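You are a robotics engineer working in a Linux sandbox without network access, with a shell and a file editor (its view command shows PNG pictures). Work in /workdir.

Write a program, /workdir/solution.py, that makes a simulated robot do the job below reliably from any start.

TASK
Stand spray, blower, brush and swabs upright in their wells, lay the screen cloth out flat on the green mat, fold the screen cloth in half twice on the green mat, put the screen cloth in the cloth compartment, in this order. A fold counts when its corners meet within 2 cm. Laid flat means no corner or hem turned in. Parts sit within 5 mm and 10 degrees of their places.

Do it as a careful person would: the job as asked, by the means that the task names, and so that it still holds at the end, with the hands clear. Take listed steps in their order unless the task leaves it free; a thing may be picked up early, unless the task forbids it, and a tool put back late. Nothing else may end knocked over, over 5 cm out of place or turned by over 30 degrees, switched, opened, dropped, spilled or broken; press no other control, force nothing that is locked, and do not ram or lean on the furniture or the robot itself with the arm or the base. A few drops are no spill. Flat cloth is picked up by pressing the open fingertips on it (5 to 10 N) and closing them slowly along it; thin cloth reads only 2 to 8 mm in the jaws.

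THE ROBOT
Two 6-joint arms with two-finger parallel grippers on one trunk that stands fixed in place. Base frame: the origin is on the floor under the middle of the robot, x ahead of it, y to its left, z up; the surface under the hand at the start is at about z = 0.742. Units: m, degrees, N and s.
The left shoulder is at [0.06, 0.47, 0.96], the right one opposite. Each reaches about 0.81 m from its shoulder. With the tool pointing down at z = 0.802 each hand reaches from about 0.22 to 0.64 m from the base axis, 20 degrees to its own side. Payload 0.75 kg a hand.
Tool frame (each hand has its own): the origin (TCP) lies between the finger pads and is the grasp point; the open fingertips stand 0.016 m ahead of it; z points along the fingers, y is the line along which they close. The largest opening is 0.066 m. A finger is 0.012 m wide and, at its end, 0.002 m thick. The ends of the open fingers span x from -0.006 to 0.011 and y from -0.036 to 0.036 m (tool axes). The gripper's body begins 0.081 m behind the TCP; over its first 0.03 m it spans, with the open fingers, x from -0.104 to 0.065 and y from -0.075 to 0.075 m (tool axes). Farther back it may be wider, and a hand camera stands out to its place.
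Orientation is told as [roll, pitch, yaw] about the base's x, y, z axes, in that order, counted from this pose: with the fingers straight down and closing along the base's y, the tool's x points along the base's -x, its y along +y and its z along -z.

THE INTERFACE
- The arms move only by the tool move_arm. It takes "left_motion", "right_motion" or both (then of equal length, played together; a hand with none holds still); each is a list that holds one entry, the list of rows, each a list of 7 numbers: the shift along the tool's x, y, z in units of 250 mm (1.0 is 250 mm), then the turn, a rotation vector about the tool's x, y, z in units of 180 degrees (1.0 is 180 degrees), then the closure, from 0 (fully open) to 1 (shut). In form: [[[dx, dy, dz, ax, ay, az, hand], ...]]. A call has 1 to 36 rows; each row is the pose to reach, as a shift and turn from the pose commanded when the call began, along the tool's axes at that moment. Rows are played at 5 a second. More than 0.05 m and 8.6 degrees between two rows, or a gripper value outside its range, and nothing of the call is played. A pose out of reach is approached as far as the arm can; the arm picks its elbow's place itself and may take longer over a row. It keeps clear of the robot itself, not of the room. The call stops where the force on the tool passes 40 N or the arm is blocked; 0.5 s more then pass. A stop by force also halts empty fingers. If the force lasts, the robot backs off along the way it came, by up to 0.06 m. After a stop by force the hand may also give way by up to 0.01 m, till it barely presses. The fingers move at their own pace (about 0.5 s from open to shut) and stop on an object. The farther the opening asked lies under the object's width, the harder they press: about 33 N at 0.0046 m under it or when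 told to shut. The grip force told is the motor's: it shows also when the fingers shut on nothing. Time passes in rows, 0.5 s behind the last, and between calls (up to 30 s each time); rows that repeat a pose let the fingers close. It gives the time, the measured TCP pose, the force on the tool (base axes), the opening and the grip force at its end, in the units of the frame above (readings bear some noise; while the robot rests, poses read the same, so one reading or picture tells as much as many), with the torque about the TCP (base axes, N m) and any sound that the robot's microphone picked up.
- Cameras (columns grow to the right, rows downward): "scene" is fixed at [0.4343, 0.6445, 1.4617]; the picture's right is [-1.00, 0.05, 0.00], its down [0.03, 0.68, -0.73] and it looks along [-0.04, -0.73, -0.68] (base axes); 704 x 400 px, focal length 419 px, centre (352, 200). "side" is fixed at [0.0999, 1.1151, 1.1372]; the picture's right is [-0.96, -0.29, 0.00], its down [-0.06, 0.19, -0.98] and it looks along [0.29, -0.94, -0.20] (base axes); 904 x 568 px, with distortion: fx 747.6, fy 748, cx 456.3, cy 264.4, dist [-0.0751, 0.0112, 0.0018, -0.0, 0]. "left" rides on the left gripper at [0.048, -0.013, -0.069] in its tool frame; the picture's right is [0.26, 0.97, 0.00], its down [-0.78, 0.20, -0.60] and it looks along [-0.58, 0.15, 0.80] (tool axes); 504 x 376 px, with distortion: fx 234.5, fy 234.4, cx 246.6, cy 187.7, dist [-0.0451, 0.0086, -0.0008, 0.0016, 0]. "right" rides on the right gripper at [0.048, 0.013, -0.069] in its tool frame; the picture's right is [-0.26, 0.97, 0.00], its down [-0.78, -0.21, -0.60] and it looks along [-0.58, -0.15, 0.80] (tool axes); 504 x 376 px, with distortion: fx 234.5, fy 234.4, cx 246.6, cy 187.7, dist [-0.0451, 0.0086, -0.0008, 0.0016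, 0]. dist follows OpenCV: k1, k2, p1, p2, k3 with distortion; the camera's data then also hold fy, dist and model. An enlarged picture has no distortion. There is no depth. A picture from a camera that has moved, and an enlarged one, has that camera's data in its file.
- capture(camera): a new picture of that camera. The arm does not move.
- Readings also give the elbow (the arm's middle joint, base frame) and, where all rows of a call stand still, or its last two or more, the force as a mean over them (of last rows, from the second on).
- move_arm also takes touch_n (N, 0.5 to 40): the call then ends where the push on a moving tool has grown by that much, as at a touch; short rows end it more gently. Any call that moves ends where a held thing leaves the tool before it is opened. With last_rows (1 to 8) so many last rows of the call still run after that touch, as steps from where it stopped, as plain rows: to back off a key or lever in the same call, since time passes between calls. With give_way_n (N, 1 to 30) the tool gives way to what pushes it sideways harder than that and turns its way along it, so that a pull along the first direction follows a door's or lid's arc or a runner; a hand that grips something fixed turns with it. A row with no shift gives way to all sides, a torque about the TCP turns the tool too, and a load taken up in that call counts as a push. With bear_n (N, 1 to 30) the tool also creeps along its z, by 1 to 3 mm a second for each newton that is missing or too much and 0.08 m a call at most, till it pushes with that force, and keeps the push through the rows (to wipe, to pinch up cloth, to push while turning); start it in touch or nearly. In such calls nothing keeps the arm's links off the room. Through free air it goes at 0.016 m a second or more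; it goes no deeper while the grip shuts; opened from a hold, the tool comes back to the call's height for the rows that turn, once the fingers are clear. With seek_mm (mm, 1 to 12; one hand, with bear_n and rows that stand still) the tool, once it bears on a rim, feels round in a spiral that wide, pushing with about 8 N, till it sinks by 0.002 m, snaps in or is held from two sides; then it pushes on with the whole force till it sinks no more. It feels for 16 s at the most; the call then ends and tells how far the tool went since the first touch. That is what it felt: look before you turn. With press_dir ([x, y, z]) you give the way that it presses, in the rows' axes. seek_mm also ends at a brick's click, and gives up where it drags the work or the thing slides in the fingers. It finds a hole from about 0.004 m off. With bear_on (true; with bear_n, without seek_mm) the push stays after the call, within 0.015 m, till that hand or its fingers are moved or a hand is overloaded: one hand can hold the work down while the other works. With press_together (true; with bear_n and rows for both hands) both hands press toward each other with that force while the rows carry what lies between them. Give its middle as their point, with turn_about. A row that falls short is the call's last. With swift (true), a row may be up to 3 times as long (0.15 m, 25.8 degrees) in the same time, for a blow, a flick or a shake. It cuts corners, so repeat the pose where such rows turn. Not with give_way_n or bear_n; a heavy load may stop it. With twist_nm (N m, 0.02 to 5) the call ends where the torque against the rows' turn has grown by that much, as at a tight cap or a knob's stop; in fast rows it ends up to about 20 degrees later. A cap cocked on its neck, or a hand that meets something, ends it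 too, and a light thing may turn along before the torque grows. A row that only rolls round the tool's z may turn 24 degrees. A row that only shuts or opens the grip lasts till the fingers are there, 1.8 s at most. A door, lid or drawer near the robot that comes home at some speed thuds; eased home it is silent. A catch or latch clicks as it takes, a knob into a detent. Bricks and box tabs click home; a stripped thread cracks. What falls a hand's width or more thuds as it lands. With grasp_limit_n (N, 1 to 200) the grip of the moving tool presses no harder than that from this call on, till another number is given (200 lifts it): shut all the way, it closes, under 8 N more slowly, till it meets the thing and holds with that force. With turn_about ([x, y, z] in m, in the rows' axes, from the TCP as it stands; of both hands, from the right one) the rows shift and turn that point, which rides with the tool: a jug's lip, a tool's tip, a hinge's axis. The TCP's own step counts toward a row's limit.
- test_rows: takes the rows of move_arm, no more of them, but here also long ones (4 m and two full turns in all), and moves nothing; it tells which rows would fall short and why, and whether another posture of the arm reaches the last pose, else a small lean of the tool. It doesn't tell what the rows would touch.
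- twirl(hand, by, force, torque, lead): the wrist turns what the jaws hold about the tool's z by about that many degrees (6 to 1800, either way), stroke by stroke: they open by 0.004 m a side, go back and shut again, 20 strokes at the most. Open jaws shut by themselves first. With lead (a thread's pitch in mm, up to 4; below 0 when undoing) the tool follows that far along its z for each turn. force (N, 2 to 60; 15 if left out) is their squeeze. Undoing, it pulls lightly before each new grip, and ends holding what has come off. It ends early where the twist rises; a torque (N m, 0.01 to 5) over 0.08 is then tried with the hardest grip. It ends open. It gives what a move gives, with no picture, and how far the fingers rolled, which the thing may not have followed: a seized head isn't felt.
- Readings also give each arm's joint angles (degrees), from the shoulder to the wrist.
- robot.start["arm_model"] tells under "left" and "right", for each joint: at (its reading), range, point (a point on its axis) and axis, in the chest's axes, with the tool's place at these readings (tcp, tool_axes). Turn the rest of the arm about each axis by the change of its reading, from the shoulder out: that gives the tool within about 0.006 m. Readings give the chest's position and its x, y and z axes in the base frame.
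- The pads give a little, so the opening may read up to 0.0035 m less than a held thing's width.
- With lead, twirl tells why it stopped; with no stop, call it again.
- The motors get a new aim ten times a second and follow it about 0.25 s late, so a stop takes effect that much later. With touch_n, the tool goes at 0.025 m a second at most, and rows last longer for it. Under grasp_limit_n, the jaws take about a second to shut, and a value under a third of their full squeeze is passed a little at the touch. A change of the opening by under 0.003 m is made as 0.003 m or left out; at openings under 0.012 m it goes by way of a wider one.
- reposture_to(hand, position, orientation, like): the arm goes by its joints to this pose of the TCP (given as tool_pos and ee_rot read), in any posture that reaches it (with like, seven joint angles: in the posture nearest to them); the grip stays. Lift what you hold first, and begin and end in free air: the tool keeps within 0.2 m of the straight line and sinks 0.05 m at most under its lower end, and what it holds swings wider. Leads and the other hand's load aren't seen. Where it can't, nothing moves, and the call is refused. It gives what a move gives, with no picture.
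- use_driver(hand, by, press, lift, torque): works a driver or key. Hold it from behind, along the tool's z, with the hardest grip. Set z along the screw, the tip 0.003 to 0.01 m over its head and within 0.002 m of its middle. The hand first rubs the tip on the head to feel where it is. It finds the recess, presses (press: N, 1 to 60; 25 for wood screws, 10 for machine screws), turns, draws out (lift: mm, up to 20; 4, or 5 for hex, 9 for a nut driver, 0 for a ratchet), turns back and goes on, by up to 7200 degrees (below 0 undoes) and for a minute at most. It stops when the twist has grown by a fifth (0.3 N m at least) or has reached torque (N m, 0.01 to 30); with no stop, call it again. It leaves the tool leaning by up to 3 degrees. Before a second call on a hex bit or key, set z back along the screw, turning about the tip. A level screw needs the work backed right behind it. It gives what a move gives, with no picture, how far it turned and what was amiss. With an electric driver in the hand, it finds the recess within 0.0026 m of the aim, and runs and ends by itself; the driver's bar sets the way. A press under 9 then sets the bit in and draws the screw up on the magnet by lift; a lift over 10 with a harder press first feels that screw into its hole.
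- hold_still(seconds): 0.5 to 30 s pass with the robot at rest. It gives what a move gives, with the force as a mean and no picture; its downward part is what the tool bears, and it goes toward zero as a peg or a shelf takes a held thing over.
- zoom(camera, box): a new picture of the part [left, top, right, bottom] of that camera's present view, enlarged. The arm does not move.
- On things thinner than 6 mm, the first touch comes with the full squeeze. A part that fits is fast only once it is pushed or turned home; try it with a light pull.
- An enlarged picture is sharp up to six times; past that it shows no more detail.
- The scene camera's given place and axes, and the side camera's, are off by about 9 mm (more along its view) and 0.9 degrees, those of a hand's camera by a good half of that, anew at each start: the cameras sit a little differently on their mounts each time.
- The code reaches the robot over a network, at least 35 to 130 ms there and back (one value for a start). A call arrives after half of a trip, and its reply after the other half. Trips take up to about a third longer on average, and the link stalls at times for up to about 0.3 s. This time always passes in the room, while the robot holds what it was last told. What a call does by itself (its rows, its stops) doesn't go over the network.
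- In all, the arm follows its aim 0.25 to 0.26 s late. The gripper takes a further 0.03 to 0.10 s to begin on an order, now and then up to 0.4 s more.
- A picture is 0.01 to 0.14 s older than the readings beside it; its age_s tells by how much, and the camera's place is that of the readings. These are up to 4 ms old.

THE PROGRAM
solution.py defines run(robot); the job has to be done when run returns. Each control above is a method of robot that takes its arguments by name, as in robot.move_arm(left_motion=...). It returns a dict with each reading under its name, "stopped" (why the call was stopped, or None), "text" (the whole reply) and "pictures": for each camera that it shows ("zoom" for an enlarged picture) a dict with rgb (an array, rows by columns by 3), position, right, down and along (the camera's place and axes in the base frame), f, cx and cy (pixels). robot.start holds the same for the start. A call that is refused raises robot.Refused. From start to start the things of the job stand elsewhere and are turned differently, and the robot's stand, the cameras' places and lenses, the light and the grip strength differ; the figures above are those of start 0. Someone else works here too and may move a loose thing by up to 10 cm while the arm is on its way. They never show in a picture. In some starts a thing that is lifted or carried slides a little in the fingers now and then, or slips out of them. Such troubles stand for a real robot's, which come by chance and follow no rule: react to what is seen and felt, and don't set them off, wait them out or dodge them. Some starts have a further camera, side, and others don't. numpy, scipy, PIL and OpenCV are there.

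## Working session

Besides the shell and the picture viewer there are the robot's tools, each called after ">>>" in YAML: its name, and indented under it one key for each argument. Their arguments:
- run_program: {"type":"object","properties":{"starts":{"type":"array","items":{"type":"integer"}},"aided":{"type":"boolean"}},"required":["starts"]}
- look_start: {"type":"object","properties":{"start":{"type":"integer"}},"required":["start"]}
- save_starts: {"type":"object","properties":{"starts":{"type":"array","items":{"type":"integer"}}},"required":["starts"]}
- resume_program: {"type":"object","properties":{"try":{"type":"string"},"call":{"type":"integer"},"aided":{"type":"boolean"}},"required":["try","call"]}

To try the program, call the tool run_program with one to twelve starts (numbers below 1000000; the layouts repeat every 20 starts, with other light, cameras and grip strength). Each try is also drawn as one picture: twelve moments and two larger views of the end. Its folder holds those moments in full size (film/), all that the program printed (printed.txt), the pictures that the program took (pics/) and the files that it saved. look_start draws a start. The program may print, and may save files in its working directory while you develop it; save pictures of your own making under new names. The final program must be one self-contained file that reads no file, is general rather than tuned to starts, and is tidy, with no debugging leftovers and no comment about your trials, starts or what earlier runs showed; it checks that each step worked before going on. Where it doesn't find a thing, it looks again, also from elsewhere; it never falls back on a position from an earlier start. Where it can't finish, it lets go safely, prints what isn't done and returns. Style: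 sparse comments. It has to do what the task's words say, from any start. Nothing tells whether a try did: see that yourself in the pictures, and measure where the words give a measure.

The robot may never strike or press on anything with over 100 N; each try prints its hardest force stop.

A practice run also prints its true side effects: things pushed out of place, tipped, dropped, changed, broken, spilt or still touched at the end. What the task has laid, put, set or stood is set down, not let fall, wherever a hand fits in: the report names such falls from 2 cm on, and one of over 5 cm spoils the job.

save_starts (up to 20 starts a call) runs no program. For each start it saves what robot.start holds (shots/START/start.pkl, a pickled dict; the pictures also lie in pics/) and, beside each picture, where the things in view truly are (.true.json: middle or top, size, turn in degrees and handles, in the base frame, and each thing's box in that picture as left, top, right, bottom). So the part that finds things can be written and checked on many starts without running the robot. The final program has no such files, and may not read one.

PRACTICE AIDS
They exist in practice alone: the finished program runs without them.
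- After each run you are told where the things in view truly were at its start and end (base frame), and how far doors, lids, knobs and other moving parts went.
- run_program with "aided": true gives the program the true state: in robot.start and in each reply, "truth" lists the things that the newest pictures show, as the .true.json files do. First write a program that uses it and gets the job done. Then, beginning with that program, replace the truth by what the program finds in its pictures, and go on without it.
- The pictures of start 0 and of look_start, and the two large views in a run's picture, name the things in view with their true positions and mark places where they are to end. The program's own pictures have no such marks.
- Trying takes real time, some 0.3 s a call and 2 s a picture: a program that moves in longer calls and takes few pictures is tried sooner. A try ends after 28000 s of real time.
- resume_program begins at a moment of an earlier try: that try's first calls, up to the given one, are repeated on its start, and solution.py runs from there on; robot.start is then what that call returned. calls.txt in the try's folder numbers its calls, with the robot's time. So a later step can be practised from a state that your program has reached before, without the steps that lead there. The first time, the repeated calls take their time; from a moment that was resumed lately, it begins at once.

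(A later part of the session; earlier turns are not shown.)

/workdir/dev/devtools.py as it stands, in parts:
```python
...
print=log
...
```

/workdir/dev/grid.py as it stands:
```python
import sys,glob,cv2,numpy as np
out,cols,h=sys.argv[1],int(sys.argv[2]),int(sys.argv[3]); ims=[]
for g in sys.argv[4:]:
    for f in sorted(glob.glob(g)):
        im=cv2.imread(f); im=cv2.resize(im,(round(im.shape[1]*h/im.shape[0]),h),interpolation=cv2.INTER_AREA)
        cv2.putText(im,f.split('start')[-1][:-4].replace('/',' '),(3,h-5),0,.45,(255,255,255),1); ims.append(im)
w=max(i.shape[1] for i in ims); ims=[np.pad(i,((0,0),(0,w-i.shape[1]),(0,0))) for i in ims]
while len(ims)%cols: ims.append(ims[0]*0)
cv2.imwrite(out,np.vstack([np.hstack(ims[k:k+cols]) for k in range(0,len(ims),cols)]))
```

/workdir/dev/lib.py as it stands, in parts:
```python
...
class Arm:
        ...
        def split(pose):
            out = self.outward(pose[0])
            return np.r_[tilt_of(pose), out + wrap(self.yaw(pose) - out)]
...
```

View /workdir/tmp/g.png

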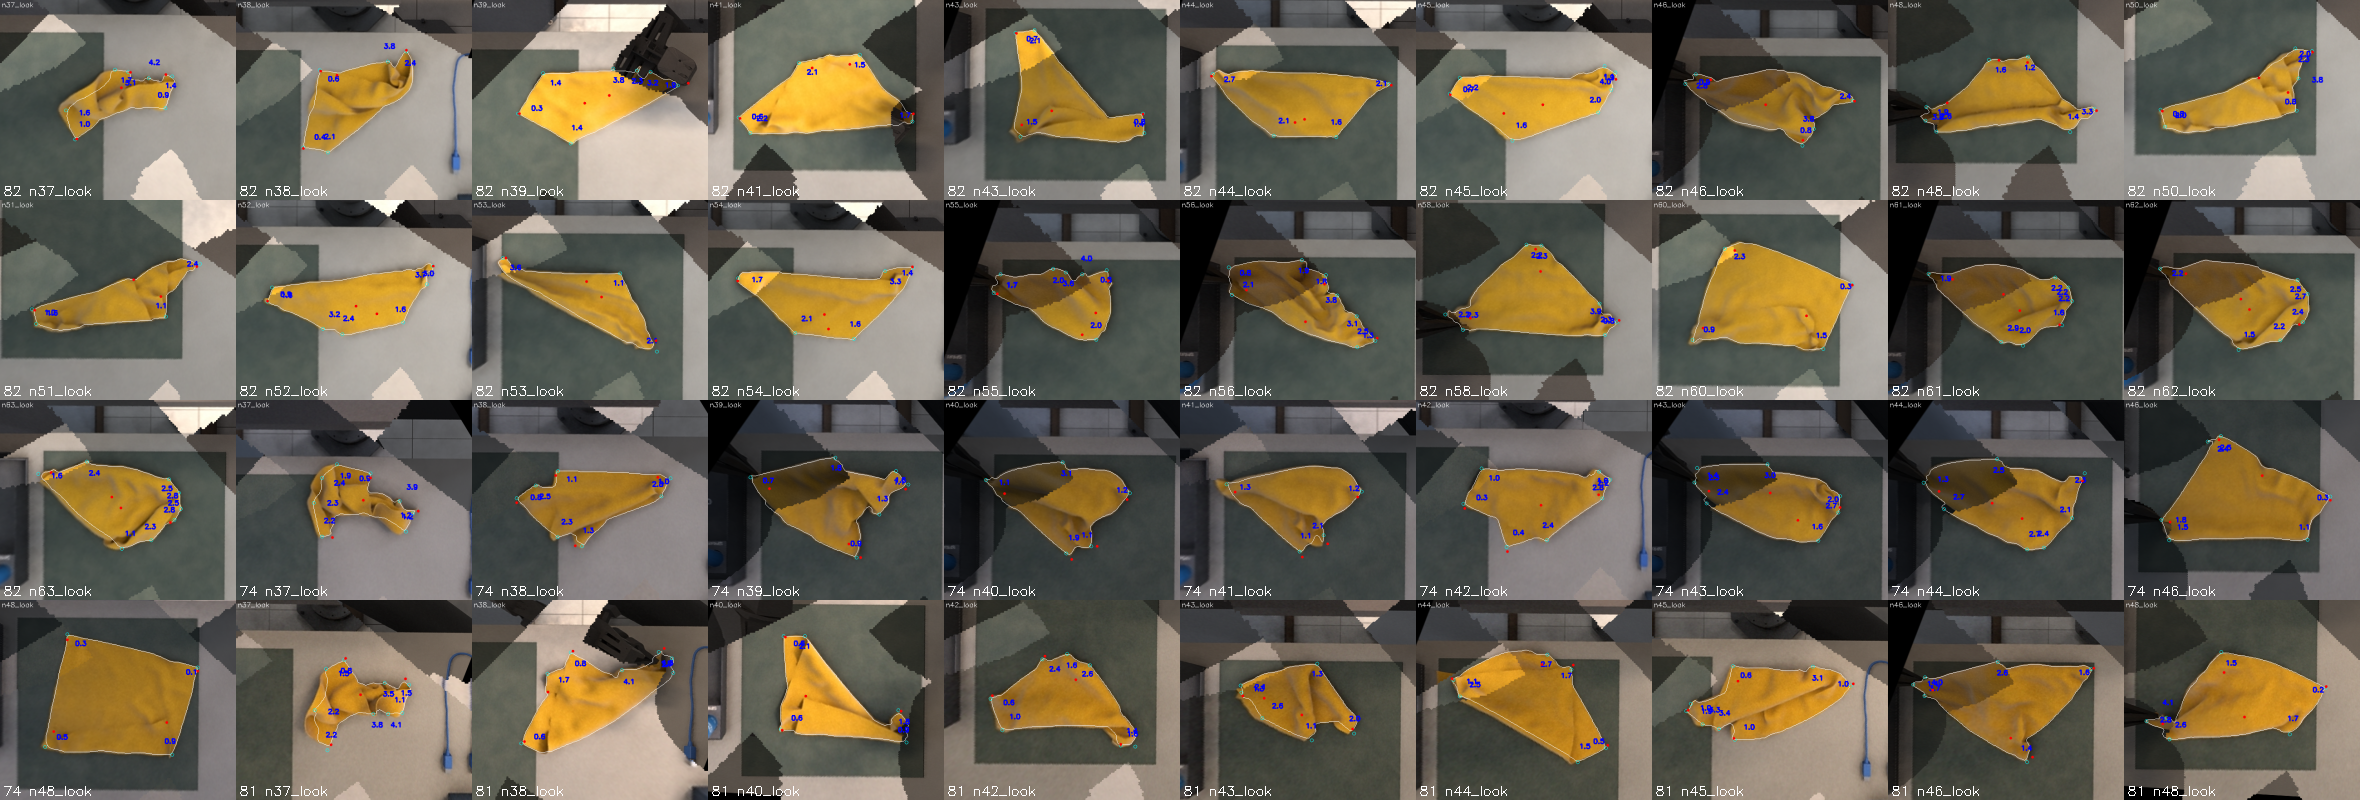

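```bash
cd /workdir; grep -n -E "brush|CHECK" runs/078_start78/log.txt | head -12 | cut -c1-260; head -5 runs/078_start78/log.txt | cut -c1-200; ls runs/078_start78/pics | head -8; ls runs/078_start78/film; cat src/f_wells.py
```

```text
1:CHECKPOINT cal call 49 time 71.4
5:find brush [(0.47, array([0.687, 0.285, 0.742]), array([0., 0., 1.])), (0.5, array([0.69 , 0.278, 0.747]), array([0., 0., 1.])), (0.56, array([0.533, 0.145, 0.751]), array([ 0.278, -0.961,  0.006])), (0.5, array([0.445, 0.493, 0.748]), array([ 0.99 , -0.14 ,
33:find brush [(0.47, array([0.497, 0.132, 0.74 ]), array([0., 0., 1.])), (0.46, array([0.497, 0.132, 0.74 ]), array([0., 0., 1.])), (0.83, array([0.522, 0.14 , 0.752]), array([-0.758, -0.653,  0.006])), (0.75, array([0.472, 0.086, 0.751]), array([ 0.669,  0.7
52:find brush [(0.42, array([0.49 , 0.122, 0.739]), array([0., 0., 1.])), (0.53, array([0.509, 0.135, 0.741]), array([0., 0., 1.])), (0.89, array([0.522, 0.139, 0.753]), array([-0.765, -0.644,  0.004])), (0.89, array([0.522, 0.139, 0.753]), array([-0.764, -0.6
54:plan brush (np.float64(0.030933436627382502), 'left', np.float64(0.042800000000000005)) [0.479 0.103 0.76 ] 0.0 [array([0.479, 0.103, 0.775]), array([ 0.332, -0.018,  0.777]), array([ 0.332, -0.018,  0.774])]
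55:n22_hover brush c 151 t 280.3 w 432 foot [523.6 138.5 753.7] axis [-0.766 -0.643] r 0.92  true [0.489, 0.099, 0.752] 88 gap [0.0655, 0.0577]
56:gripped brush left 0.0203 18.1 (array([ 0.056, -0.001,  0.007]), array([-1.   , -0.001, -0.001]))
57:n23_held brush c 157 t 291.5 w 445 foot [383.1 -46.  767.6] axis [-0.872  0.49 ] r 0.89  true [0.342, -0.021, 0.765] 88 gap [0.0203, 0.0577]
58:n24_stood brush c 163 t 300.9 w 454 foot [383.1 -48.7 756.7] axis [-0.87   0.492] r None  true [0.343, -0.025, 0.753] 90 gap [0.0203, 0.0577]
59:plan brush (np.float64(0.03379892063619891), 'left', np.float64(0.042800000000000005)) [ 0.33  -0.019  0.763] 32.0 [array([ 0.33 , -0.019,  0.778]), array([ 0.406, -0.053,  0.818]), array([ 0.406, -0.053,  0.815])]
60:n25_hover brush c 168 t 309.0 w 461 foot [382.1 -50.  757.9] axis [-0.867  0.496] r 0.84  true [0.342, -0.025, 0.753] 90 gap [0.0661, 0.0577]
65:gripped brush left 0.0 19.6 (array([0.056, 0.004, 0.064]), array([-0.874, -0.006, -0.485]))
CHECKPOINT cal call 49 time 71.4
case [ 0.418 -0.454] 1.2493066325700468 0.7665762390332301 0.73601806
find spray [(0.76, array([0.689, 0.278, 0.741]), array([0., 0., 1.])), (0.76, array([0.689, 0.278, 0.741]), array([0., 0., 1.]))]
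find blower [(0.92, array([0.519, 0.193, 0.739]), array([0., 0., 1.])), (0.92, array([0.519, 0.193, 0.739]), array([0., 0., 1.]))]
find brush [(0.47, array([0.687, 0.285, 0.742]), array([0., 0., 1.])), (0.5, array([0.69 , 0.278, 0.747]), array([0., 0., 1.])), (0.56, array([0.533, 0.145, 0.751]), array([ 0.278, -0.961,  0.006])), 
000_left.json
000_left.png
000_right.json
000_right.png
000_scene.json
000_scene.png
000_side.json
000_side.png
00_0s.png
01_30s.png
02_67s.png
03_119s.png
04_170s.png
05_229s.png
06_283s.png
07_370s.png
08_484s.png
09_560s.png
10_633s.png
11_696s.png
# ---------------------------------------------------------------- putting the items into their wells

TRAVEL_Z = 0.92
HOVER = 0.09
GRIP_FORCE = 20
TABLE_END = -0.505
WELL_DEPTH = CASE_Z - FLOOR_Z
# How far aside each try at a well aims; every third also feels round for it.
TRIES = [(0, 0), (0, 0), (0, 0), (0, 0.002), (0, -0.002), (0, 0), (0.002, 0), (-0.002, 0), (0, 0)]
LOOKOUTS = [(0.56, 0.24), (0.42, 0.28), (0.46, -0.08), (0.44, -0.42), (0.66, 0.05), (0.66, -0.3)]


def hand_boxes(opening):
    """Low and high corners, in tool axes, of boxes around the body, the camera and the fingers."""
    boxes = [((-0.104, -0.075, -0.3), (0.065, 0.075, -0.081)), ((0.028, -0.04, -0.09), (0.07, 0.04, -0.05))]
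    for back in np.arange(0.006, 0.1, 0.012):
        half = opening / 2 + 0.003 + 0.42 * back
        boxes.append(((-0.006 - 0.1 * back, -half, TIP - back - 0.006), (0.009 + 0.1 * back, half, TIP - back + 0.006)))
    return np.moveaxis(np.array(boxes), 1, 0)


def room(poses, opening, points):
    """The least distance that the hand keeps from these points, and its body and camera from the table."""
    low, high = hand_boxes(opening)
    least = 0.05
    for position, axes in poses:
        local = ((points[norm(points - position) < 0.24] - position) @ axes)[:, None]
        lowest = position[2] + np.minimum(low[:2] * axes[2], high[:2] * axes[2]).sum(1).min()
        least = min(least, lowest - MAT_Z, np.maximum(low - local, local - high).max(2).min(initial=1))
    return least


def backed(pose, distance):
    return pose[0] - distance * pose[1][:, 2], pose[1]


def way_in(pose):
    """From travelling height to a pose, the last stretch along the fingers."""
    hover = backed(pose, HOVER)
    return [raised(hover, max(0.0, TRAVEL_Z - hover[0][2])), hover, backed(pose, HOVER / 2), pose]


def heap_in(views):
    """Points that are yellow in every view that shows them."""
    points = np.moveaxis(np.mgrid[0.22:0.7:0.012, -0.3:0.5:0.012, 0.75:0.83:0.012], 0, -1).reshape(-1, 3)
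    shown = np.array([view.shows(points) for view in views])
    yellow = np.array([sample(yellowness(view), view.project(points), 0) > 0.5 for view in views])
    return points[(yellow | ~shown).all(0) & (yellow & shown).any(0)] - 0.012 * UP


def fixtures(mat):
    """Points on the wall, the tester box and its leaning sign, which stand fixed around the mat."""
    wall = np.mgrid[-0.36:0.44:0.02, TABLE_END:TABLE_END:1j, 0.75:1.2:0.02].reshape(3, -1).T
    tester = np.mgrid[0.127:0.235:12j, 0.545:0.8:30j, 0.77:0.81:5j].reshape(3, -1).T
    sign = np.linspace((0.235, 0, 0.77), (0.395, 0, 1.0), 20)[:, None] + np.outer(np.arange(0.44, 0.8, 0.015), (0, 1, 0))
    return np.r_[wall, tester, sign.reshape(-1, 3)] + at(mat.centre, 0)


class Packer:
    """Brings each item to where the right hand can take it from above, and stands it in its well."""

    def __init__(self, rig, mat, items):
        self.rig, self.mat, self.items = rig, mat, items
        self.case, self.heap, self.fixed = None, np.zeros((0, 3)), fixtures(mat)
        self.held, self.refuge = None, None

    def loose(self):
        return [item for item in self.items if not item.packed]

    def obstacles(self, item):
        corners = self.case.corners(CASE_Z)
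        return np.concatenate([self.heap, self.fixed, *np.linspace(corners, np.roll(corners, 1, 0), 20)] + [
            other.surface(other.foot, other.axis, 0.01) for other in self.items if other is not item and other.foot is not None])

    def go_look(self, side, spot, distance):
        rig, other = self.rig, HANDS[side == "left"]
        spot = spot[0], max(spot[1], self.mat.centre[1] + TABLE_END + 0.12)
        rig.lift(*HANDS, height=TRAVEL_Z)
        rig.move(speed=0.22, closures={side: 0.0} if self.held is None else None,
                 **{side: rig.vantage(side, at(spot, TABLE_Z), distance), other: rig.parked(other)})
        return rig.look(side)

    def find_case(self):
        """Finds the case by its empty wells or, once they are filled, by the items. Gives the view."""
        loose, packed = self.loose(), [item for item in self.items if item.packed]
        for aside in ((0, 0), (0.08, 0.06), (-0.02, -0.1)):
            if len(loose) > 1:
                spot = self.mat.point([0.0, -0.335]) if self.case is None else self.case.point([0.04, 0])
                view = self.go_look("right", spot + aside, 0.3)
                case, rating = Case.rough(view, loose, packed).fit(view, loose, (0.005, 0.005, 0.002, 1.5), packed, outline=True)
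            else:
                view = self.go_look("right", self.case.point([-0.025, 0.015]) + aside, 0.35)
                case, rating = Case.rough(view, loose, packed).fit_items(view, packed)
            log("case", case.centre, case.yaw, case.z, rating)
            if rating > LIKELY:
                self.set_case(case)
                return view
        raise GiveUp("the kit case was not found")

    def set_case(self, case):
        self.case = case
        for item in self.items:
            if item.packed:
                item.foot = case.well(item) - WELL_DEPTH * UP

    def survey(self, item):
        """Finds this item, and on the way the other loose ones and the heap of cloth."""
        spots = LOOKOUTS if item.foot is None else [item.foot[:2]] + LOOKOUTS
        views, best = [], (0.0,)
        for spot in spots:
            views.append(self.go_look("left" if spot[1] > 0 else "right", spot, 0.42))
            pair = [views[-1], self.rig.look("scene")]
            if len(views) == 1 and (spot[1] > 0 or not len(self.heap)):
                self.heap = heap_in(pair)
            for other in self.loose():
                if other is item or other.foot is None or spot[1] > 0:
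                    found = other.find(pair)
                    if other is item:
                        best = max(best, found, key=lambda place: place[0])
                    elif found[0] > (LIKELY if other.foot is None else SURE):
                        other.foot, other.axis = found[1:]
            if best[0] > SURE and (len(views) > 1 or all(other is item or other.foot is not None for other in self.loose())):
                break
        if best[0] < LIKELY:
            raise GiveUp(f"the {item.name} was not found")
        item.foot, item.axis = best[1:]

    def grips(self, item, side):
        """Poses in which this hand could take the item, each with its cost."""
        arm, centre = self.rig.arms[side], item.foot + item.grip * item.axis
        out = arm.outward(centre)
        if item.axis[2] > 0.7:
            return [((centre, facing(out + swing, lean)), abs(swing) / 60 + abs(lean - 25) / 25)
                    for swing in range(-90, 91, 15) for lean in (0, 15, 20, 26, 33, 40, 48, 56, 64)]
        grips = []
        for lean, spin in itertools.product((32, 26, 20, 10, 0, -10, -20, -30), (180, 0)):
            axes = facing(bearing(-item.axis), lean, spin)
            short = max(0.0, TIP + (0.002 + 0.006 * abs(axes[2, 0]) - item.radius) / -axes[2, 2])
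            grips.append((backed((centre, axes), short), abs(lean - 32) / 20 if lean >= 20 and spin else 4 + abs(lean) / 20))
        return grips

    def drops(self, item, side, grip):
        """Poses on the mat at which to let go: upright where the grip allows it, else lying in a handier way."""
        arm, right = self.rig.arms[side], self.rig.arms["right"]
        foot, axis = (item.foot - grip[0]) @ grip[1], item.axis @ grip[1]
        for local in itertools.product((-0.04, -0.08, -0.12, 0.0), (0.06, 0.02, 0.1, -0.04)):
            spot = self.mat.point(local)
            out = arm.outward(spot)
            if axis[2] < -0.3 and axis[0] < 0.1:
                if all(right.can(pose) for pose in way_in((at(spot, MAT_Z + item.grip), facing(90)))):
                    for swing in (0, 25, -25):
                        axes = facing(out + swing, np.degrees(np.arctan2(-axis[0], -axis[2])))
                        yield at(spot, MAT_Z) - axes @ foot, axes
            else:
                for heading in (-30, -70, 10, 150, 110):
                    yield at(spot, grip[0][2] + MAT_Z - TABLE_Z), yawed(heading - bearing(-item.axis)) @ grip[1]

    def route(self, item, side, grip, drop, opening, obstacles):
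        """The lowest way from grip to drop that clears everything, or None."""
        arm, body = self.rig.arms[side], (item.surface(item.foot, item.axis, 0.012) - grip[0]) @ grip[1]
        if not all(arm.can(pose) for pose in way_in(drop)) or room(way_in(drop), opening, obstacles) < 0.02:
            return None
        for height in (0.015, 0.04, 0.07, 0.1, 0.145):
            route = [raised(grip, height), raised(drop, height)]
            poses = route[:1] + arm.line(*route, 14)
            points = np.array([position + body @ axes.T for position, axes in poses])
            near = obstacles[obstacles[:, 2] > points[..., 2].min() - 0.015]
            if (points[..., 2].min() > MAT_Z + 0.008 and all(arm.can(pose) for pose in poses)
                    and room(poses[1:], item.width, obstacles) > 0.012
                    and (not len(near) or cKDTree(near).query(points[1:].reshape(-1, 3))[0].min() > 0.016)):
                return route + [raised(drop, 0.012)]
        return None

    def plan(self, item):
        """The clearest way to bring the item onto the mat: its room, side, opening, grip and route; or None."""
        obstacles, choices = self.obstacles(item), []
        for side in HANDS:
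            for grip, cost in self.grips(item, side):
                if all(self.rig.arms[side].can(pose) for pose in way_in(grip)):
                    for play in (0.02, 0.012):
                        opening = min(JAW, 2 * item.radius + play)
                        clear = room(way_in(grip), opening, obstacles)
                        choices.append((cost + 2 * (play < 0.02) + 400 * max(0.0, 0.016 - clear), clear, side, opening, grip))
        for _, clear, side, opening, grip in sorted(choices, key=lambda choice: choice[0])[:60]:
            for drop in self.drops(item, side, grip):
                route = self.route(item, side, grip, drop, opening, obstacles)
                if route:
                    return clear, side, opening, grip, route
        return None

    def take(self, item, side, grip, opening):
        """Looks at the item once more from close by and grips it. Gives how far it was from where it was thought."""
        rig, arm, other = self.rig, self.rig.arms[side], HANDS[side == "left"]
        rig.lift(*HANDS, height=TRAVEL_Z)
        if norm(rig.arms[other].goal[0] - grip[0]) < 0.35:
            rig.park(other)
        if rig.move(speed=0.22, closures={side: 0.0}, **{side: way_in(grip)[:2]}):
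            raise Lost
        view = rig.look(side)
        rating, foot, axis = item.on_table(item.foot, item.axis, [view], 0.006)
        note("hover", rig, item=item, place=(foot, axis), view=view, rating=rating)
        if rating < LIKELY + (0.05 if norm(foot - item.foot) > 0.004 else -0.05) or norm(foot - item.foot) > 0.02:
            raise Lost
        turn = yawed(bearing(axis) - bearing(item.axis)) if axis[2] < 0.7 else np.eye(3)
        grip, shift = (foot + turn @ (grip[0] - item.foot), turn @ grip[1]), foot - item.foot
        item.foot, item.axis = foot, axis
        if rig.move(speed=0.07, closures={side: 1 - opening / JAW}, **{side: [backed(grip, HOVER - 0.01), grip]}):
            self.fixed = np.r_[self.fixed, tip_of(arm.pose) + np.outer((-0.5, 0.5), opening * grip[1][:, 1])]
            rig.move(**{side: backed(arm.goal, 0.04)})
            raise Lost
        rig.settle(side)
        rig.jaws({side: 0.0}, grasp_limit_n=GRIP_FORCE)
        position, axes = arm.pose
        self.held, self.refuge = ((foot - position) @ axes, axis @ axes), grip
        log("gripped", item.name, side, arm.gap, rig.reply[side + "_finger_force"], self.held)
        self.check_grip(item, side)
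        return shift

    def check_grip(self, item, side):
        """Keeps track of where the held item is, and of whether it still is held."""
        position, axes = self.rig.arms[side].pose
        item.foot, item.axis = position + axes @ self.held[0], axes @ self.held[1]
        if not 0.4 * item.width < self.rig.arms[side].gap < 2 * item.radius + 0.004:
            raise Lost

    def carry(self, item, side, route, speed=0.14):
        stopped = self.rig.move(speed=speed, **{side: route})
        self.check_grip(item, side)
        if stopped:
            raise Lost

    def see_in_hand(self, item, side):
        view = self.rig.look(side)
        position, axes = view.tool
        self.check_grip(item, side)
        freedom = np.r_[shifts([item.axis, np.cross(item.axis, axes[:, 1]), axes[:, 1]], (0.005, 0.0025, 0.001)),
                        turns([axes[:, 1], np.cross(item.axis, axes[:, 1])], (3, 0.7))]
        for width in (1, 3):
            rating, foot, axis = item.fit(item.foot, item.axis, [view], freedom * width, 0.06)
            note("held", self.rig, item=item, place=(foot, axis), view=view, rating=rating)
            if rating > LIKELY + 0.05:
                item.foot, item.axis, self.held = foot, axis, ((foot - position) @ axes, axis @ axes)
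                return view
        raise Lost

    def standing(self, foot, axes):
        """The pose, turned about like this, at which the held item stands upright on this spot."""
        axes = upright_to(axes @ self.held[1]).T @ axes
        return foot - axes @ self.held[0], axes

    def let_go(self, item, side, play=0.016):
        rig, arm = self.rig, self.rig.arms[side]
        rig.jaws({side: min(JAW, 2 * item.radius + play)}, rows=4, grasp_limit_n=200)
        self.held = None
        rig.move(speed=0.12, **{side: way_in(arm.goal)[1::-1]})

    def set_down(self, item):
        """Puts the item back, if a hand still holds it, and opens that hand."""
        for side, arm in self.rig.arms.items():
            if arm.closure > 0.9:
                if arm.gap > 0.008:
                    height = max(arm.goal[0][2], self.refuge[0][2] + 0.05)
                    self.rig.move(speed=0.1, **{side: [(at(pose[0], height), pose[1]) for pose in (arm.goal, self.refuge)]
                                                + [raised(self.refuge, 0.025)]})
                    self.rig.press(side, 3, rows=15)
                self.let_go(item, side)

    def bring(self, item, side, opening, grip, route):
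        rig = self.rig
        shift = self.take(item, side, grip, opening)
        self.carry(item, side, [(route[0][0] + shift, route[0][1])] + route[1:])
        drop = self.refuge = raised(route[-1], -0.012)
        self.see_in_hand(item, side)
        if item.axis[2] > 0.7:
            drop = self.standing(at(item.foot, MAT_Z), drop[1])
        self.carry(item, side, [raised(drop, 0.012), raised(drop, 0.004)], 0.06)
        rig.settle(side)
        rig.press(side, 3, rows=6)
        self.check_grip(item, side)
        note("stood", rig, item=item)
        self.let_go(item, side)

    def aim(self, item):
        """With the item in hand beside its well, gives where the well is."""
        others = [other for other in self.items if other.packed] + [item]
        for _ in range(3):
            axes = facing(90 + self.case.yaw)
            beside = at(self.case.point(item.well + [-0.045, 0.012]), self.case.z + 0.016)
            self.carry(item, "right", self.standing(beside, axes))
            view = self.see_in_hand(item, "right")
            case, rating = self.case.fit(view, self.loose(), (0.003, 0.003, 0.001, 0.5), others)
            close, match = case.fit(view, [item], (0.001, 0.001, 0.0001, 0.01), others)
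            note("well", self.rig, item=item, case=close, view=view, rating=(rating, match))
            if min(rating, match) > LIKELY and item.foot[2] > case.z + 0.004:
                self.set_case(case)
                return close.well(item)
            if min(rating, match) <= LIKELY:
                self.find_case()
                self.cross_case(item)
        raise Lost

    def cross_case(self, item):
        over = at(self.case.point([0.0, item.well[1] + 0.012]), self.case.z + 0.018)
        self.carry(item, "right", [self.standing(at(item.foot, max(item.foot[2], over[2])), self.rig.arms["right"].goal[1]),
                                   self.standing(over, facing(90 + self.case.yaw))])

    def push_in(self, item, well, **options):
        """Presses the item down and gives how deep it then is in the well."""
        self.rig.press("right", 4, rows=8, **options)
        self.check_grip(item, "right")
        note("in", self.rig, item=item, well=well)
        return well[2] - item.foot[2]

    def insert(self, item):
        rig, arm = self.rig, self.rig.arms["right"]
        self.carry(item, "right", raised(arm.goal, 0.02), 0.08)
        self.see_in_hand(item, "right")
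        self.cross_case(item)
        for attempt, aside in enumerate(TRIES):
            well, axes = self.aim(item) + at(aside, 0), facing(90 + self.case.yaw)
            self.carry(item, "right", self.standing(well + 0.017 * UP, axes), 0.08)
            rig.home_in("right", [self.standing(well + height * UP, axes) for height in (0.013, 0.01, 0.007, 0.004, -0.005)])
            depth = self.push_in(item, well)
            if depth < 0.004 and attempt % 3 == 2:
                depth = self.push_in(item, well, seek_mm=4)
            if 0.004 < depth < WELL_DEPTH - 0.005:
                depth = self.push_in(item, well)
            if depth > 0.008:
                return self.let_go(item, "right", 0.012)
            self.carry(item, "right", raised(arm.goal, depth + 0.016), 0.06)
        raise Lost

    def seated(self, item, view):
        """Whether the item is seen to stand in its well."""
        home = self.case.well(item) - WELL_DEPTH * UP
        rating, item.foot, item.axis = item.fit(home, UP, [view], np.r_[shifts(np.eye(3), (0.0015, 0.0015, 0.005)),
                                                                      turns(np.eye(3)[:2], (2, 2))], 0.06)
        note("seated", self.rig, item=item, place=(item.foot, item.axis), view=view, rating=rating, well=home)
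        return rating > LIKELY - 0.1 and self.in_well(item)

    def in_well(self, item):
        return abs(item.foot + WELL_DEPTH * UP - self.case.well(item)).max() < 0.008 and item.axis[2] > np.cos(np.radians(8))

    def step(self, item):
        """One move that brings the item nearer to its well."""
        grip = (item.foot + item.grip * item.axis, facing(90 + self.case.yaw))
        opening = min(JAW, 2 * item.radius + 0.016)
        if (item.axis[2] > 0.96 and all(self.rig.arms["right"].can(pose) for pose in way_in(grip))
                and room(way_in(grip), opening, self.obstacles(item)) > 0.004):
            self.take(item, "right", grip, opening)
            self.insert(item)
            item.packed = self.seated(item, self.rig.look("right"))
            if not item.packed:
                raise Lost
            return
        plan = self.plan(item)
        if plan is None:
            raise Lost
        log("plan", item.name, plan[:3], plan[3][0], lean_of(plan[3]), [p[0] for p in plan[4]])
        self.bring(item, *plan[1:])

    def pack(self, item):
        known = False
        for _ in range(12):
            if not known:
                self.survey(item)
                if self.in_well(item):
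                    item.packed = True
                    return
            try:
                self.step(item)
                known = True
            except Lost:
                log("LOST", item.name, traceback.format_exc().split("\n")[-6:-2])
                known = False
                self.set_down(item)
            if item.packed:
                return
        raise GiveUp(f"the {item.name} could not be stood in its well")

    def confirm(self, view):
        """Stands those items in their wells again that are no longer seen there."""
        for item in self.items:
            item.packed = self.seated(item, view)
        for item in self.loose():
            self.pack(item)
```

```bash
cd /workdir; python3 dev/grid.py tmp/g.png 3 400 'runs/078_start78/pics/000_scene.png' 'runs/078_start78/film/0[0-3]*.png' 'runs/078_start78/pics/000_side.png'; sed -n 52,75p runs/078_start78/log.txt | cut -c1-220; cat runs/078_start78/printed.txt | head; grep -c . runs/078_start78/calls.txt
```

```text
find brush [(0.42, array([0.49 , 0.122, 0.739]), array([0., 0., 1.])), (0.53, array([0.509, 0.135, 0.741]), array([0., 0., 1.])), (0.89, array([0.522, 0.139, 0.753]), array([-0.765, -0.644,  0.004])), (0.89, array([0.522
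find swabs [(0.66, array([0.485, 0.318, 0.742]), array([0., 0., 1.])), (0.66, array([0.485, 0.318, 0.742]), array([0., 0., 1.]))]
plan brush (np.float64(0.030933436627382502), 'left', np.float64(0.042800000000000005)) [0.479 0.103 0.76 ] 0.0 [array([0.479, 0.103, 0.775]), array([ 0.332, -0.018,  0.777]), array([ 0.332, -0.018,  0.774])]
n22_hover brush c 151 t 280.3 w 432 foot [523.6 138.5 753.7] axis [-0.766 -0.643] r 0.92  true [0.489, 0.099, 0.752] 88 gap [0.0655, 0.0577]
gripped brush left 0.0203 18.1 (array([ 0.056, -0.001,  0.007]), array([-1.   , -0.001, -0.001]))
n23_held brush c 157 t 291.5 w 445 foot [383.1 -46.  767.6] axis [-0.872  0.49 ] r 0.89  true [0.342, -0.021, 0.765] 88 gap [0.0203, 0.0577]
n24_stood brush c 163 t 300.9 w 454 foot [383.1 -48.7 756.7] axis [-0.87   0.492] r None  true [0.343, -0.025, 0.753] 90 gap [0.0203, 0.0577]
plan brush (np.float64(0.03379892063619891), 'left', np.float64(0.042800000000000005)) [ 0.33  -0.019  0.763] 32.0 [array([ 0.33 , -0.019,  0.778]), array([ 0.406, -0.053,  0.818]), array([ 0.406, -0.053,  0.815])]
n25_hover brush c 168 t 309.0 w 461 foot [382.1 -50.  757.9] axis [-0.867  0.496] r 0.84  true [0.342, -0.025, 0.753] 90 gap [0.0661, 0.0577]
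   [169] move_arm note: left hand out of reach, approached as far as the arm can: row 4 (row 4: the arm would meet the robot's body; short by 0.003 m and 0.0 degrees)
   [170] move_arm note: left hand out of reach, approached as far as the arm can: row 1 (row 1: the arm would meet the robot's body; short by 0.013 m and 0.0 degrees)
   [171] move_arm note: left hand out of reach, approached as far as the arm can: row 1 (row 1: the arm would meet the robot's body; short by 0.02 m and 1.0 degrees)
   [172] move_arm note: left hand out of reach, approached as far as the arm can: row 1 (row 1: the arm would meet the robot's body; short by 0.031 m and 2.0 degrees)
gripped brush left 0.0 19.6 (array([0.056, 0.004, 0.064]), array([-0.874, -0.006, -0.485]))
LOST brush ['    self.check_grip(item, side)', '    ~~~~~~~~~~~~~~~^^^^^^^^^^^^', '  File "solution.py", line 1490, in check_grip', '    raise Lost']
find brush [(0.48, array([ 0.521, -0.389,  0.742]), array([0., 0., 1.])), (0.45, array([0.497, 0.435, 0.74 ]), array([0., 0., 1.])), (0.87, array([ 0.383, -0.052,  0.753]), array([-0.845,  0.535,  0.001])), (0.87, array(
plan brush (np.float64(0.032458178767577284), 'left', np.float64(0.042800000000000005)) [ 0.33  -0.021  0.761] 32.0 [array([ 0.33 , -0.021,  0.776]), array([ 0.406, -0.053,  0.817]), array([ 0.406, -0.053,  0.814])]
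n26_hover brush c 185 t 347.9 w 503 foot [382.7 -50.2 756.4] axis [-0.872  0.488] r 0.86  true [0.342, -0.025, 0.753] 90 gap [0.0661, 0.0658]
   [186] move_arm note: left hand out of reach, approached as far as the arm can: row 4 (row 4: the arm would meet the robot's body; short by 0.008 m and 0.0 degrees)
   [187] move_arm note: left hand out of reach, approached as far as the arm can: row 1 (row 1: the arm would meet the robot's body; short by 0.013 m and 0.0 degrees)
   [188] move_arm note: left hand out of reach, approached as far as the arm can: row 1 (row 1: the arm would meet the robot's body; short by 0.023 m and 1.0 degrees)
   [189] move_arm note: left hand out of reach, approached as far as the arm can: row 1 (row 1: the arm would meet the robot's body; short by 0.029 m and 2.0 degrees)
gripped brush left 0.0 19.2 (array([0.056, 0.006, 0.069]), array([-0.875, -0.006, -0.484]))
LOST brush ['    self.check_grip(item, side)', '    ~~~~~~~~~~~~~~~^^^^^^^^^^^^', '  File "solution.py", line 1490, in check_grip', '    raise Lost']
344
```

View /workdir/tmp/g.png

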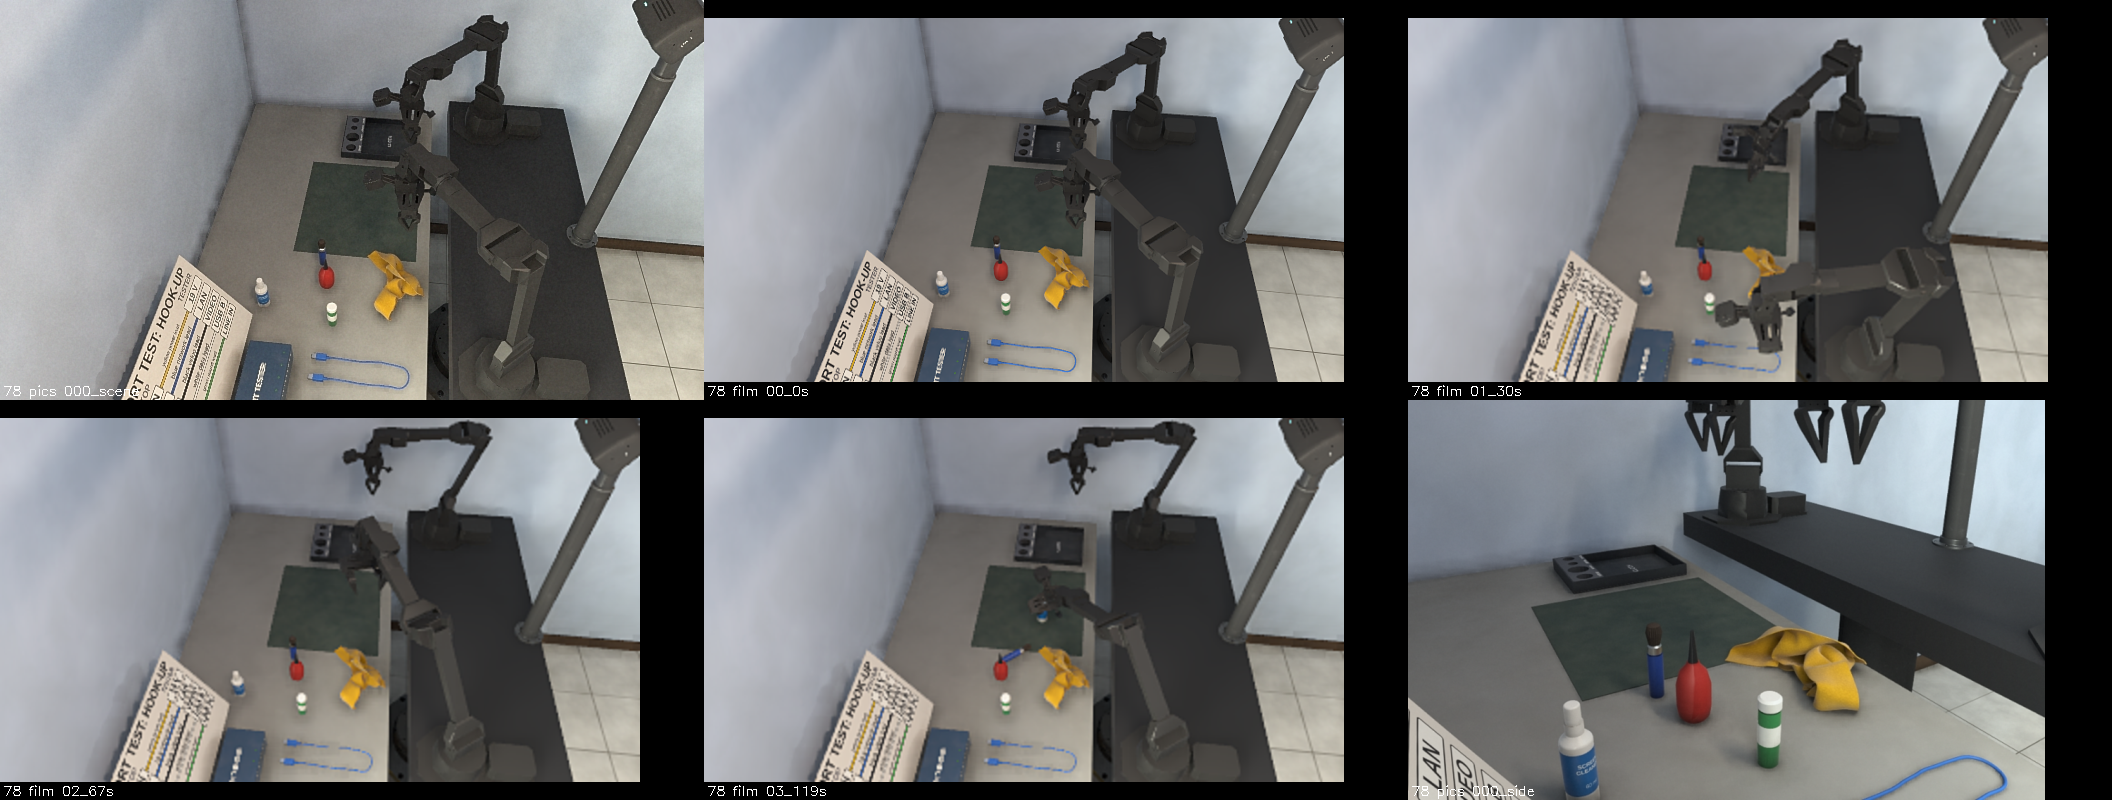

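```bash
cd /workdir; grep -n -E "LIKELY|SURE" src/d_items.py | head; grep -n "class Item" -A14 src/d_items.py; for d in runs/078_start*; do sed -n '1,/^plan/p' $d/log.txt | grep "^find" | python3 -c "
import sys,re
o={}
for l in sys.stdin:
    o.setdefault(l.split()[1],[]).append(max(float(x) for x in re.findall(r'\((\d\.\d+), array',l)))
print(o)"; done; cat dev/ed.py; cat dev/mock.py | head -60; cat dev/t27.py
```

```text
9:LIKELY, SURE = 0.45, 0.65
193:            if any(place[0] > SURE for place in found):
71:class Item:
72-    """A turned part. Its outline gives height and radius in mm; the marked rings of it show as edges."""
73-
74-    def __init__(self, name, outline, marked, coloured, colour, grip, well):
75-        self.name, self.marked, self.coloured, self.colour = name, marked, coloured, np.array(colour)
76-        self.heights, self.radii = np.array(outline, float).T / 1000
77-        self.height, self.radius, self.grip = self.heights[-1], self.radii.max(), grip
78-        self.width = 2 * self.radius_at(grip - 0.008)
79-        self.well, self.well_radius = np.array(well[:2]), well[2]
80-        self.middle = (self.heights[min(coloured)] + self.heights[max(coloured) + 1]) / 2
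81-        self.foot, self.axis, self.packed = None, UP, False
82-
83-    def radius_at(self, heights):
84-        return np.interp(heights, self.heights, self.radii, left=-1, right=-1)
85-
{'spray': [0.83], 'blower': [0.98], 'brush': [0.82], 'swabs': [0.6]}
{'spray': [0.66], 'blower': [0.95], 'brush': [0.75], 'swabs': [0.69]}
{'spray': [0.9], 'blower': [0.99], 'brush': [0.89], 'swabs': [0.75]}
{'spray': [0.65, 0.76], 'blower': [1.01, 0.94], 'brush': [0.79, 0.83], 'swabs': [0.69, 0.79]}
{'spray': [0.86], 'blower': [1.04], 'brush': [0.83], 'swabs': [0.69]}
{'spray': [0.69], 'blower': [0.92], 'brush': [0.81], 'swabs': [0.58]}
{'spray': [0.76], 'blower': [0.92], 'brush': [0.56], 'swabs': [0.67]}
{'spray': [0.58, 0.73], 'blower': [0.96, 0.98], 'brush': [0.69, 0.45], 'swabs': [0.77, 0.76]}
{'spray': [0.78], 'blower': [1.03], 'brush': [0.83], 'swabs': [0.74]}
{'spray': [0.71], 'blower': [0.93], 'brush': [0.82], 'swabs': [0.88]}
{'spray': [0.74], 'blower': [1.02], 'brush': [0.86], 'swabs': [0.68]}
{'spray': [0.63, 0.66], 'blower': [0.99, 1.03], 'brush': [0.79, 0.84], 'swabs': [0.62, 0.7]}
def sub(f,a,b):
    f='/workdir/src/'+f if '/' not in f else f
    s=open(f).read(); assert s.count(a)==1,(f,s.count(a),a); open(f,'w').write(s.replace(a,b))
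exec(open('/workdir/dev/off.py').read())
import traceback
class Mock:
    class Refused(Exception): pass
    def __init__(s,rig,start): s.rig=rig; s.start=start; s.state={k:[*a.aim,a.closure,a.joints.copy()] for k,a in rig.arms.items()}; s.n=0; s.t=0
    def reply(s):
        r=dict(stopped=None)
        for k,(p,R,c,q) in s.state.items():
            a=s.rig.arms[k]; q=a.inverse(p,R,q); s.state[k][3]=q
            load=a.torques(q); q2=q+DROOP[0]+DROOP[1]*load; p2,R2=a.forward(q2)[:2]
            if norm(a.forward(q)[0]-p)>.004: print('   OUT OF REACH',k,p,[f.name for f in traceback.extract_stack()][-7:-3])
            j=np.zeros(7); j[JOINTS]=np.degrees(q2)
            r.update({k+'_tool_pos':p2,k+'_ee_rot':Rotation.from_matrix(R2@POINTING_DOWN).as_euler('xyz',degrees=True),k+'_joint angles':j,k+'_finger_gap':max(.003,JAW*(1-c)),k+'_finger_force':0})
        return r
    def move_arm(s,**k):
        s.n+=1
        for side in HANDS:
            if side+'_motion' in k:
                rows=k[side+'_motion'][0]; p,R,c,q=s.state[side]; a=s.rig.arms[side]
                for row in rows:
                    p1=p+R@np.array(row[:3])*.25; R1=R@rotation(np.array(row[3:6])*np.pi); q=a.inverse(p1,R1,q)
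                    if (q<a.limits[:,0]-.01).any() or (q>a.limits[:,1]+.01).any(): print('   LIMIT',side,np.degrees(q).round(),[f.name for f in traceback.extract_stack()][-7:-3]); break
                s.state[side]=[p1,R1,row[6],q]
        s.t+=len(rows)/5+.6
        return s.reply()
    def reposture_to(s,hand,position,orientation,like):
        s.state[hand]=[np.array(position),Rotation.from_euler('xyz',orientation,degrees=True).as_matrix()@POINTING_DOWN,s.state[hand][2],np.radians(like)[JOINTS]]; return s.reply()
def mocked(run):
    D=load(run); st=pickle.load(open(run+'/items.ckpt','rb'))['start']; D.rig.robot=Mock(D.rig,st); return D
Sheet.shift_in=lambda *a:np.zeros(2)
def true_corners(rig): return np.zeros((4,3))
exec(open('/workdir/dev/mock.py').read())
run=sys.argv[1]; D=mocked(run); fs=sorted(glob.glob(run+'/n*_look.pkl')); it=iter(fs); cur=[None]
def see_cloth(rig,around,sides=HANDS,distance=.48,z=CLOTH_Z):
    f=next(it); s,t=sheet_of(f); cur[0]=s; rig.lift(*sides,height=.9)
    rig.move(speed=.22,closures=dict.fromkeys(sides,0.0),**{side:rig.vantage(side,at(s.centre,z),distance) for side in sides}); print(f[-12:],t.get('lies_open'),sides,round(rig.robot.t)); return s
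Rig.look=lambda s,c,box=None:cur[0].views[-1]
import contextlib as C
class S(C.suppress):
    def __exit__(s,t,v,tb):
        if t is Lost and traceback.extract_tb(tb)[0].name=='work': print('  LOST',[f.name for f in traceback.extract_tb(tb)])
        return super().__exit__(t,v,tb)
C.suppress=S
Packer.find_case=lambda s:cur[0].views[0]; Packer.confirm=lambda s,v:None
try: D.work()
except StopIteration: pass
```

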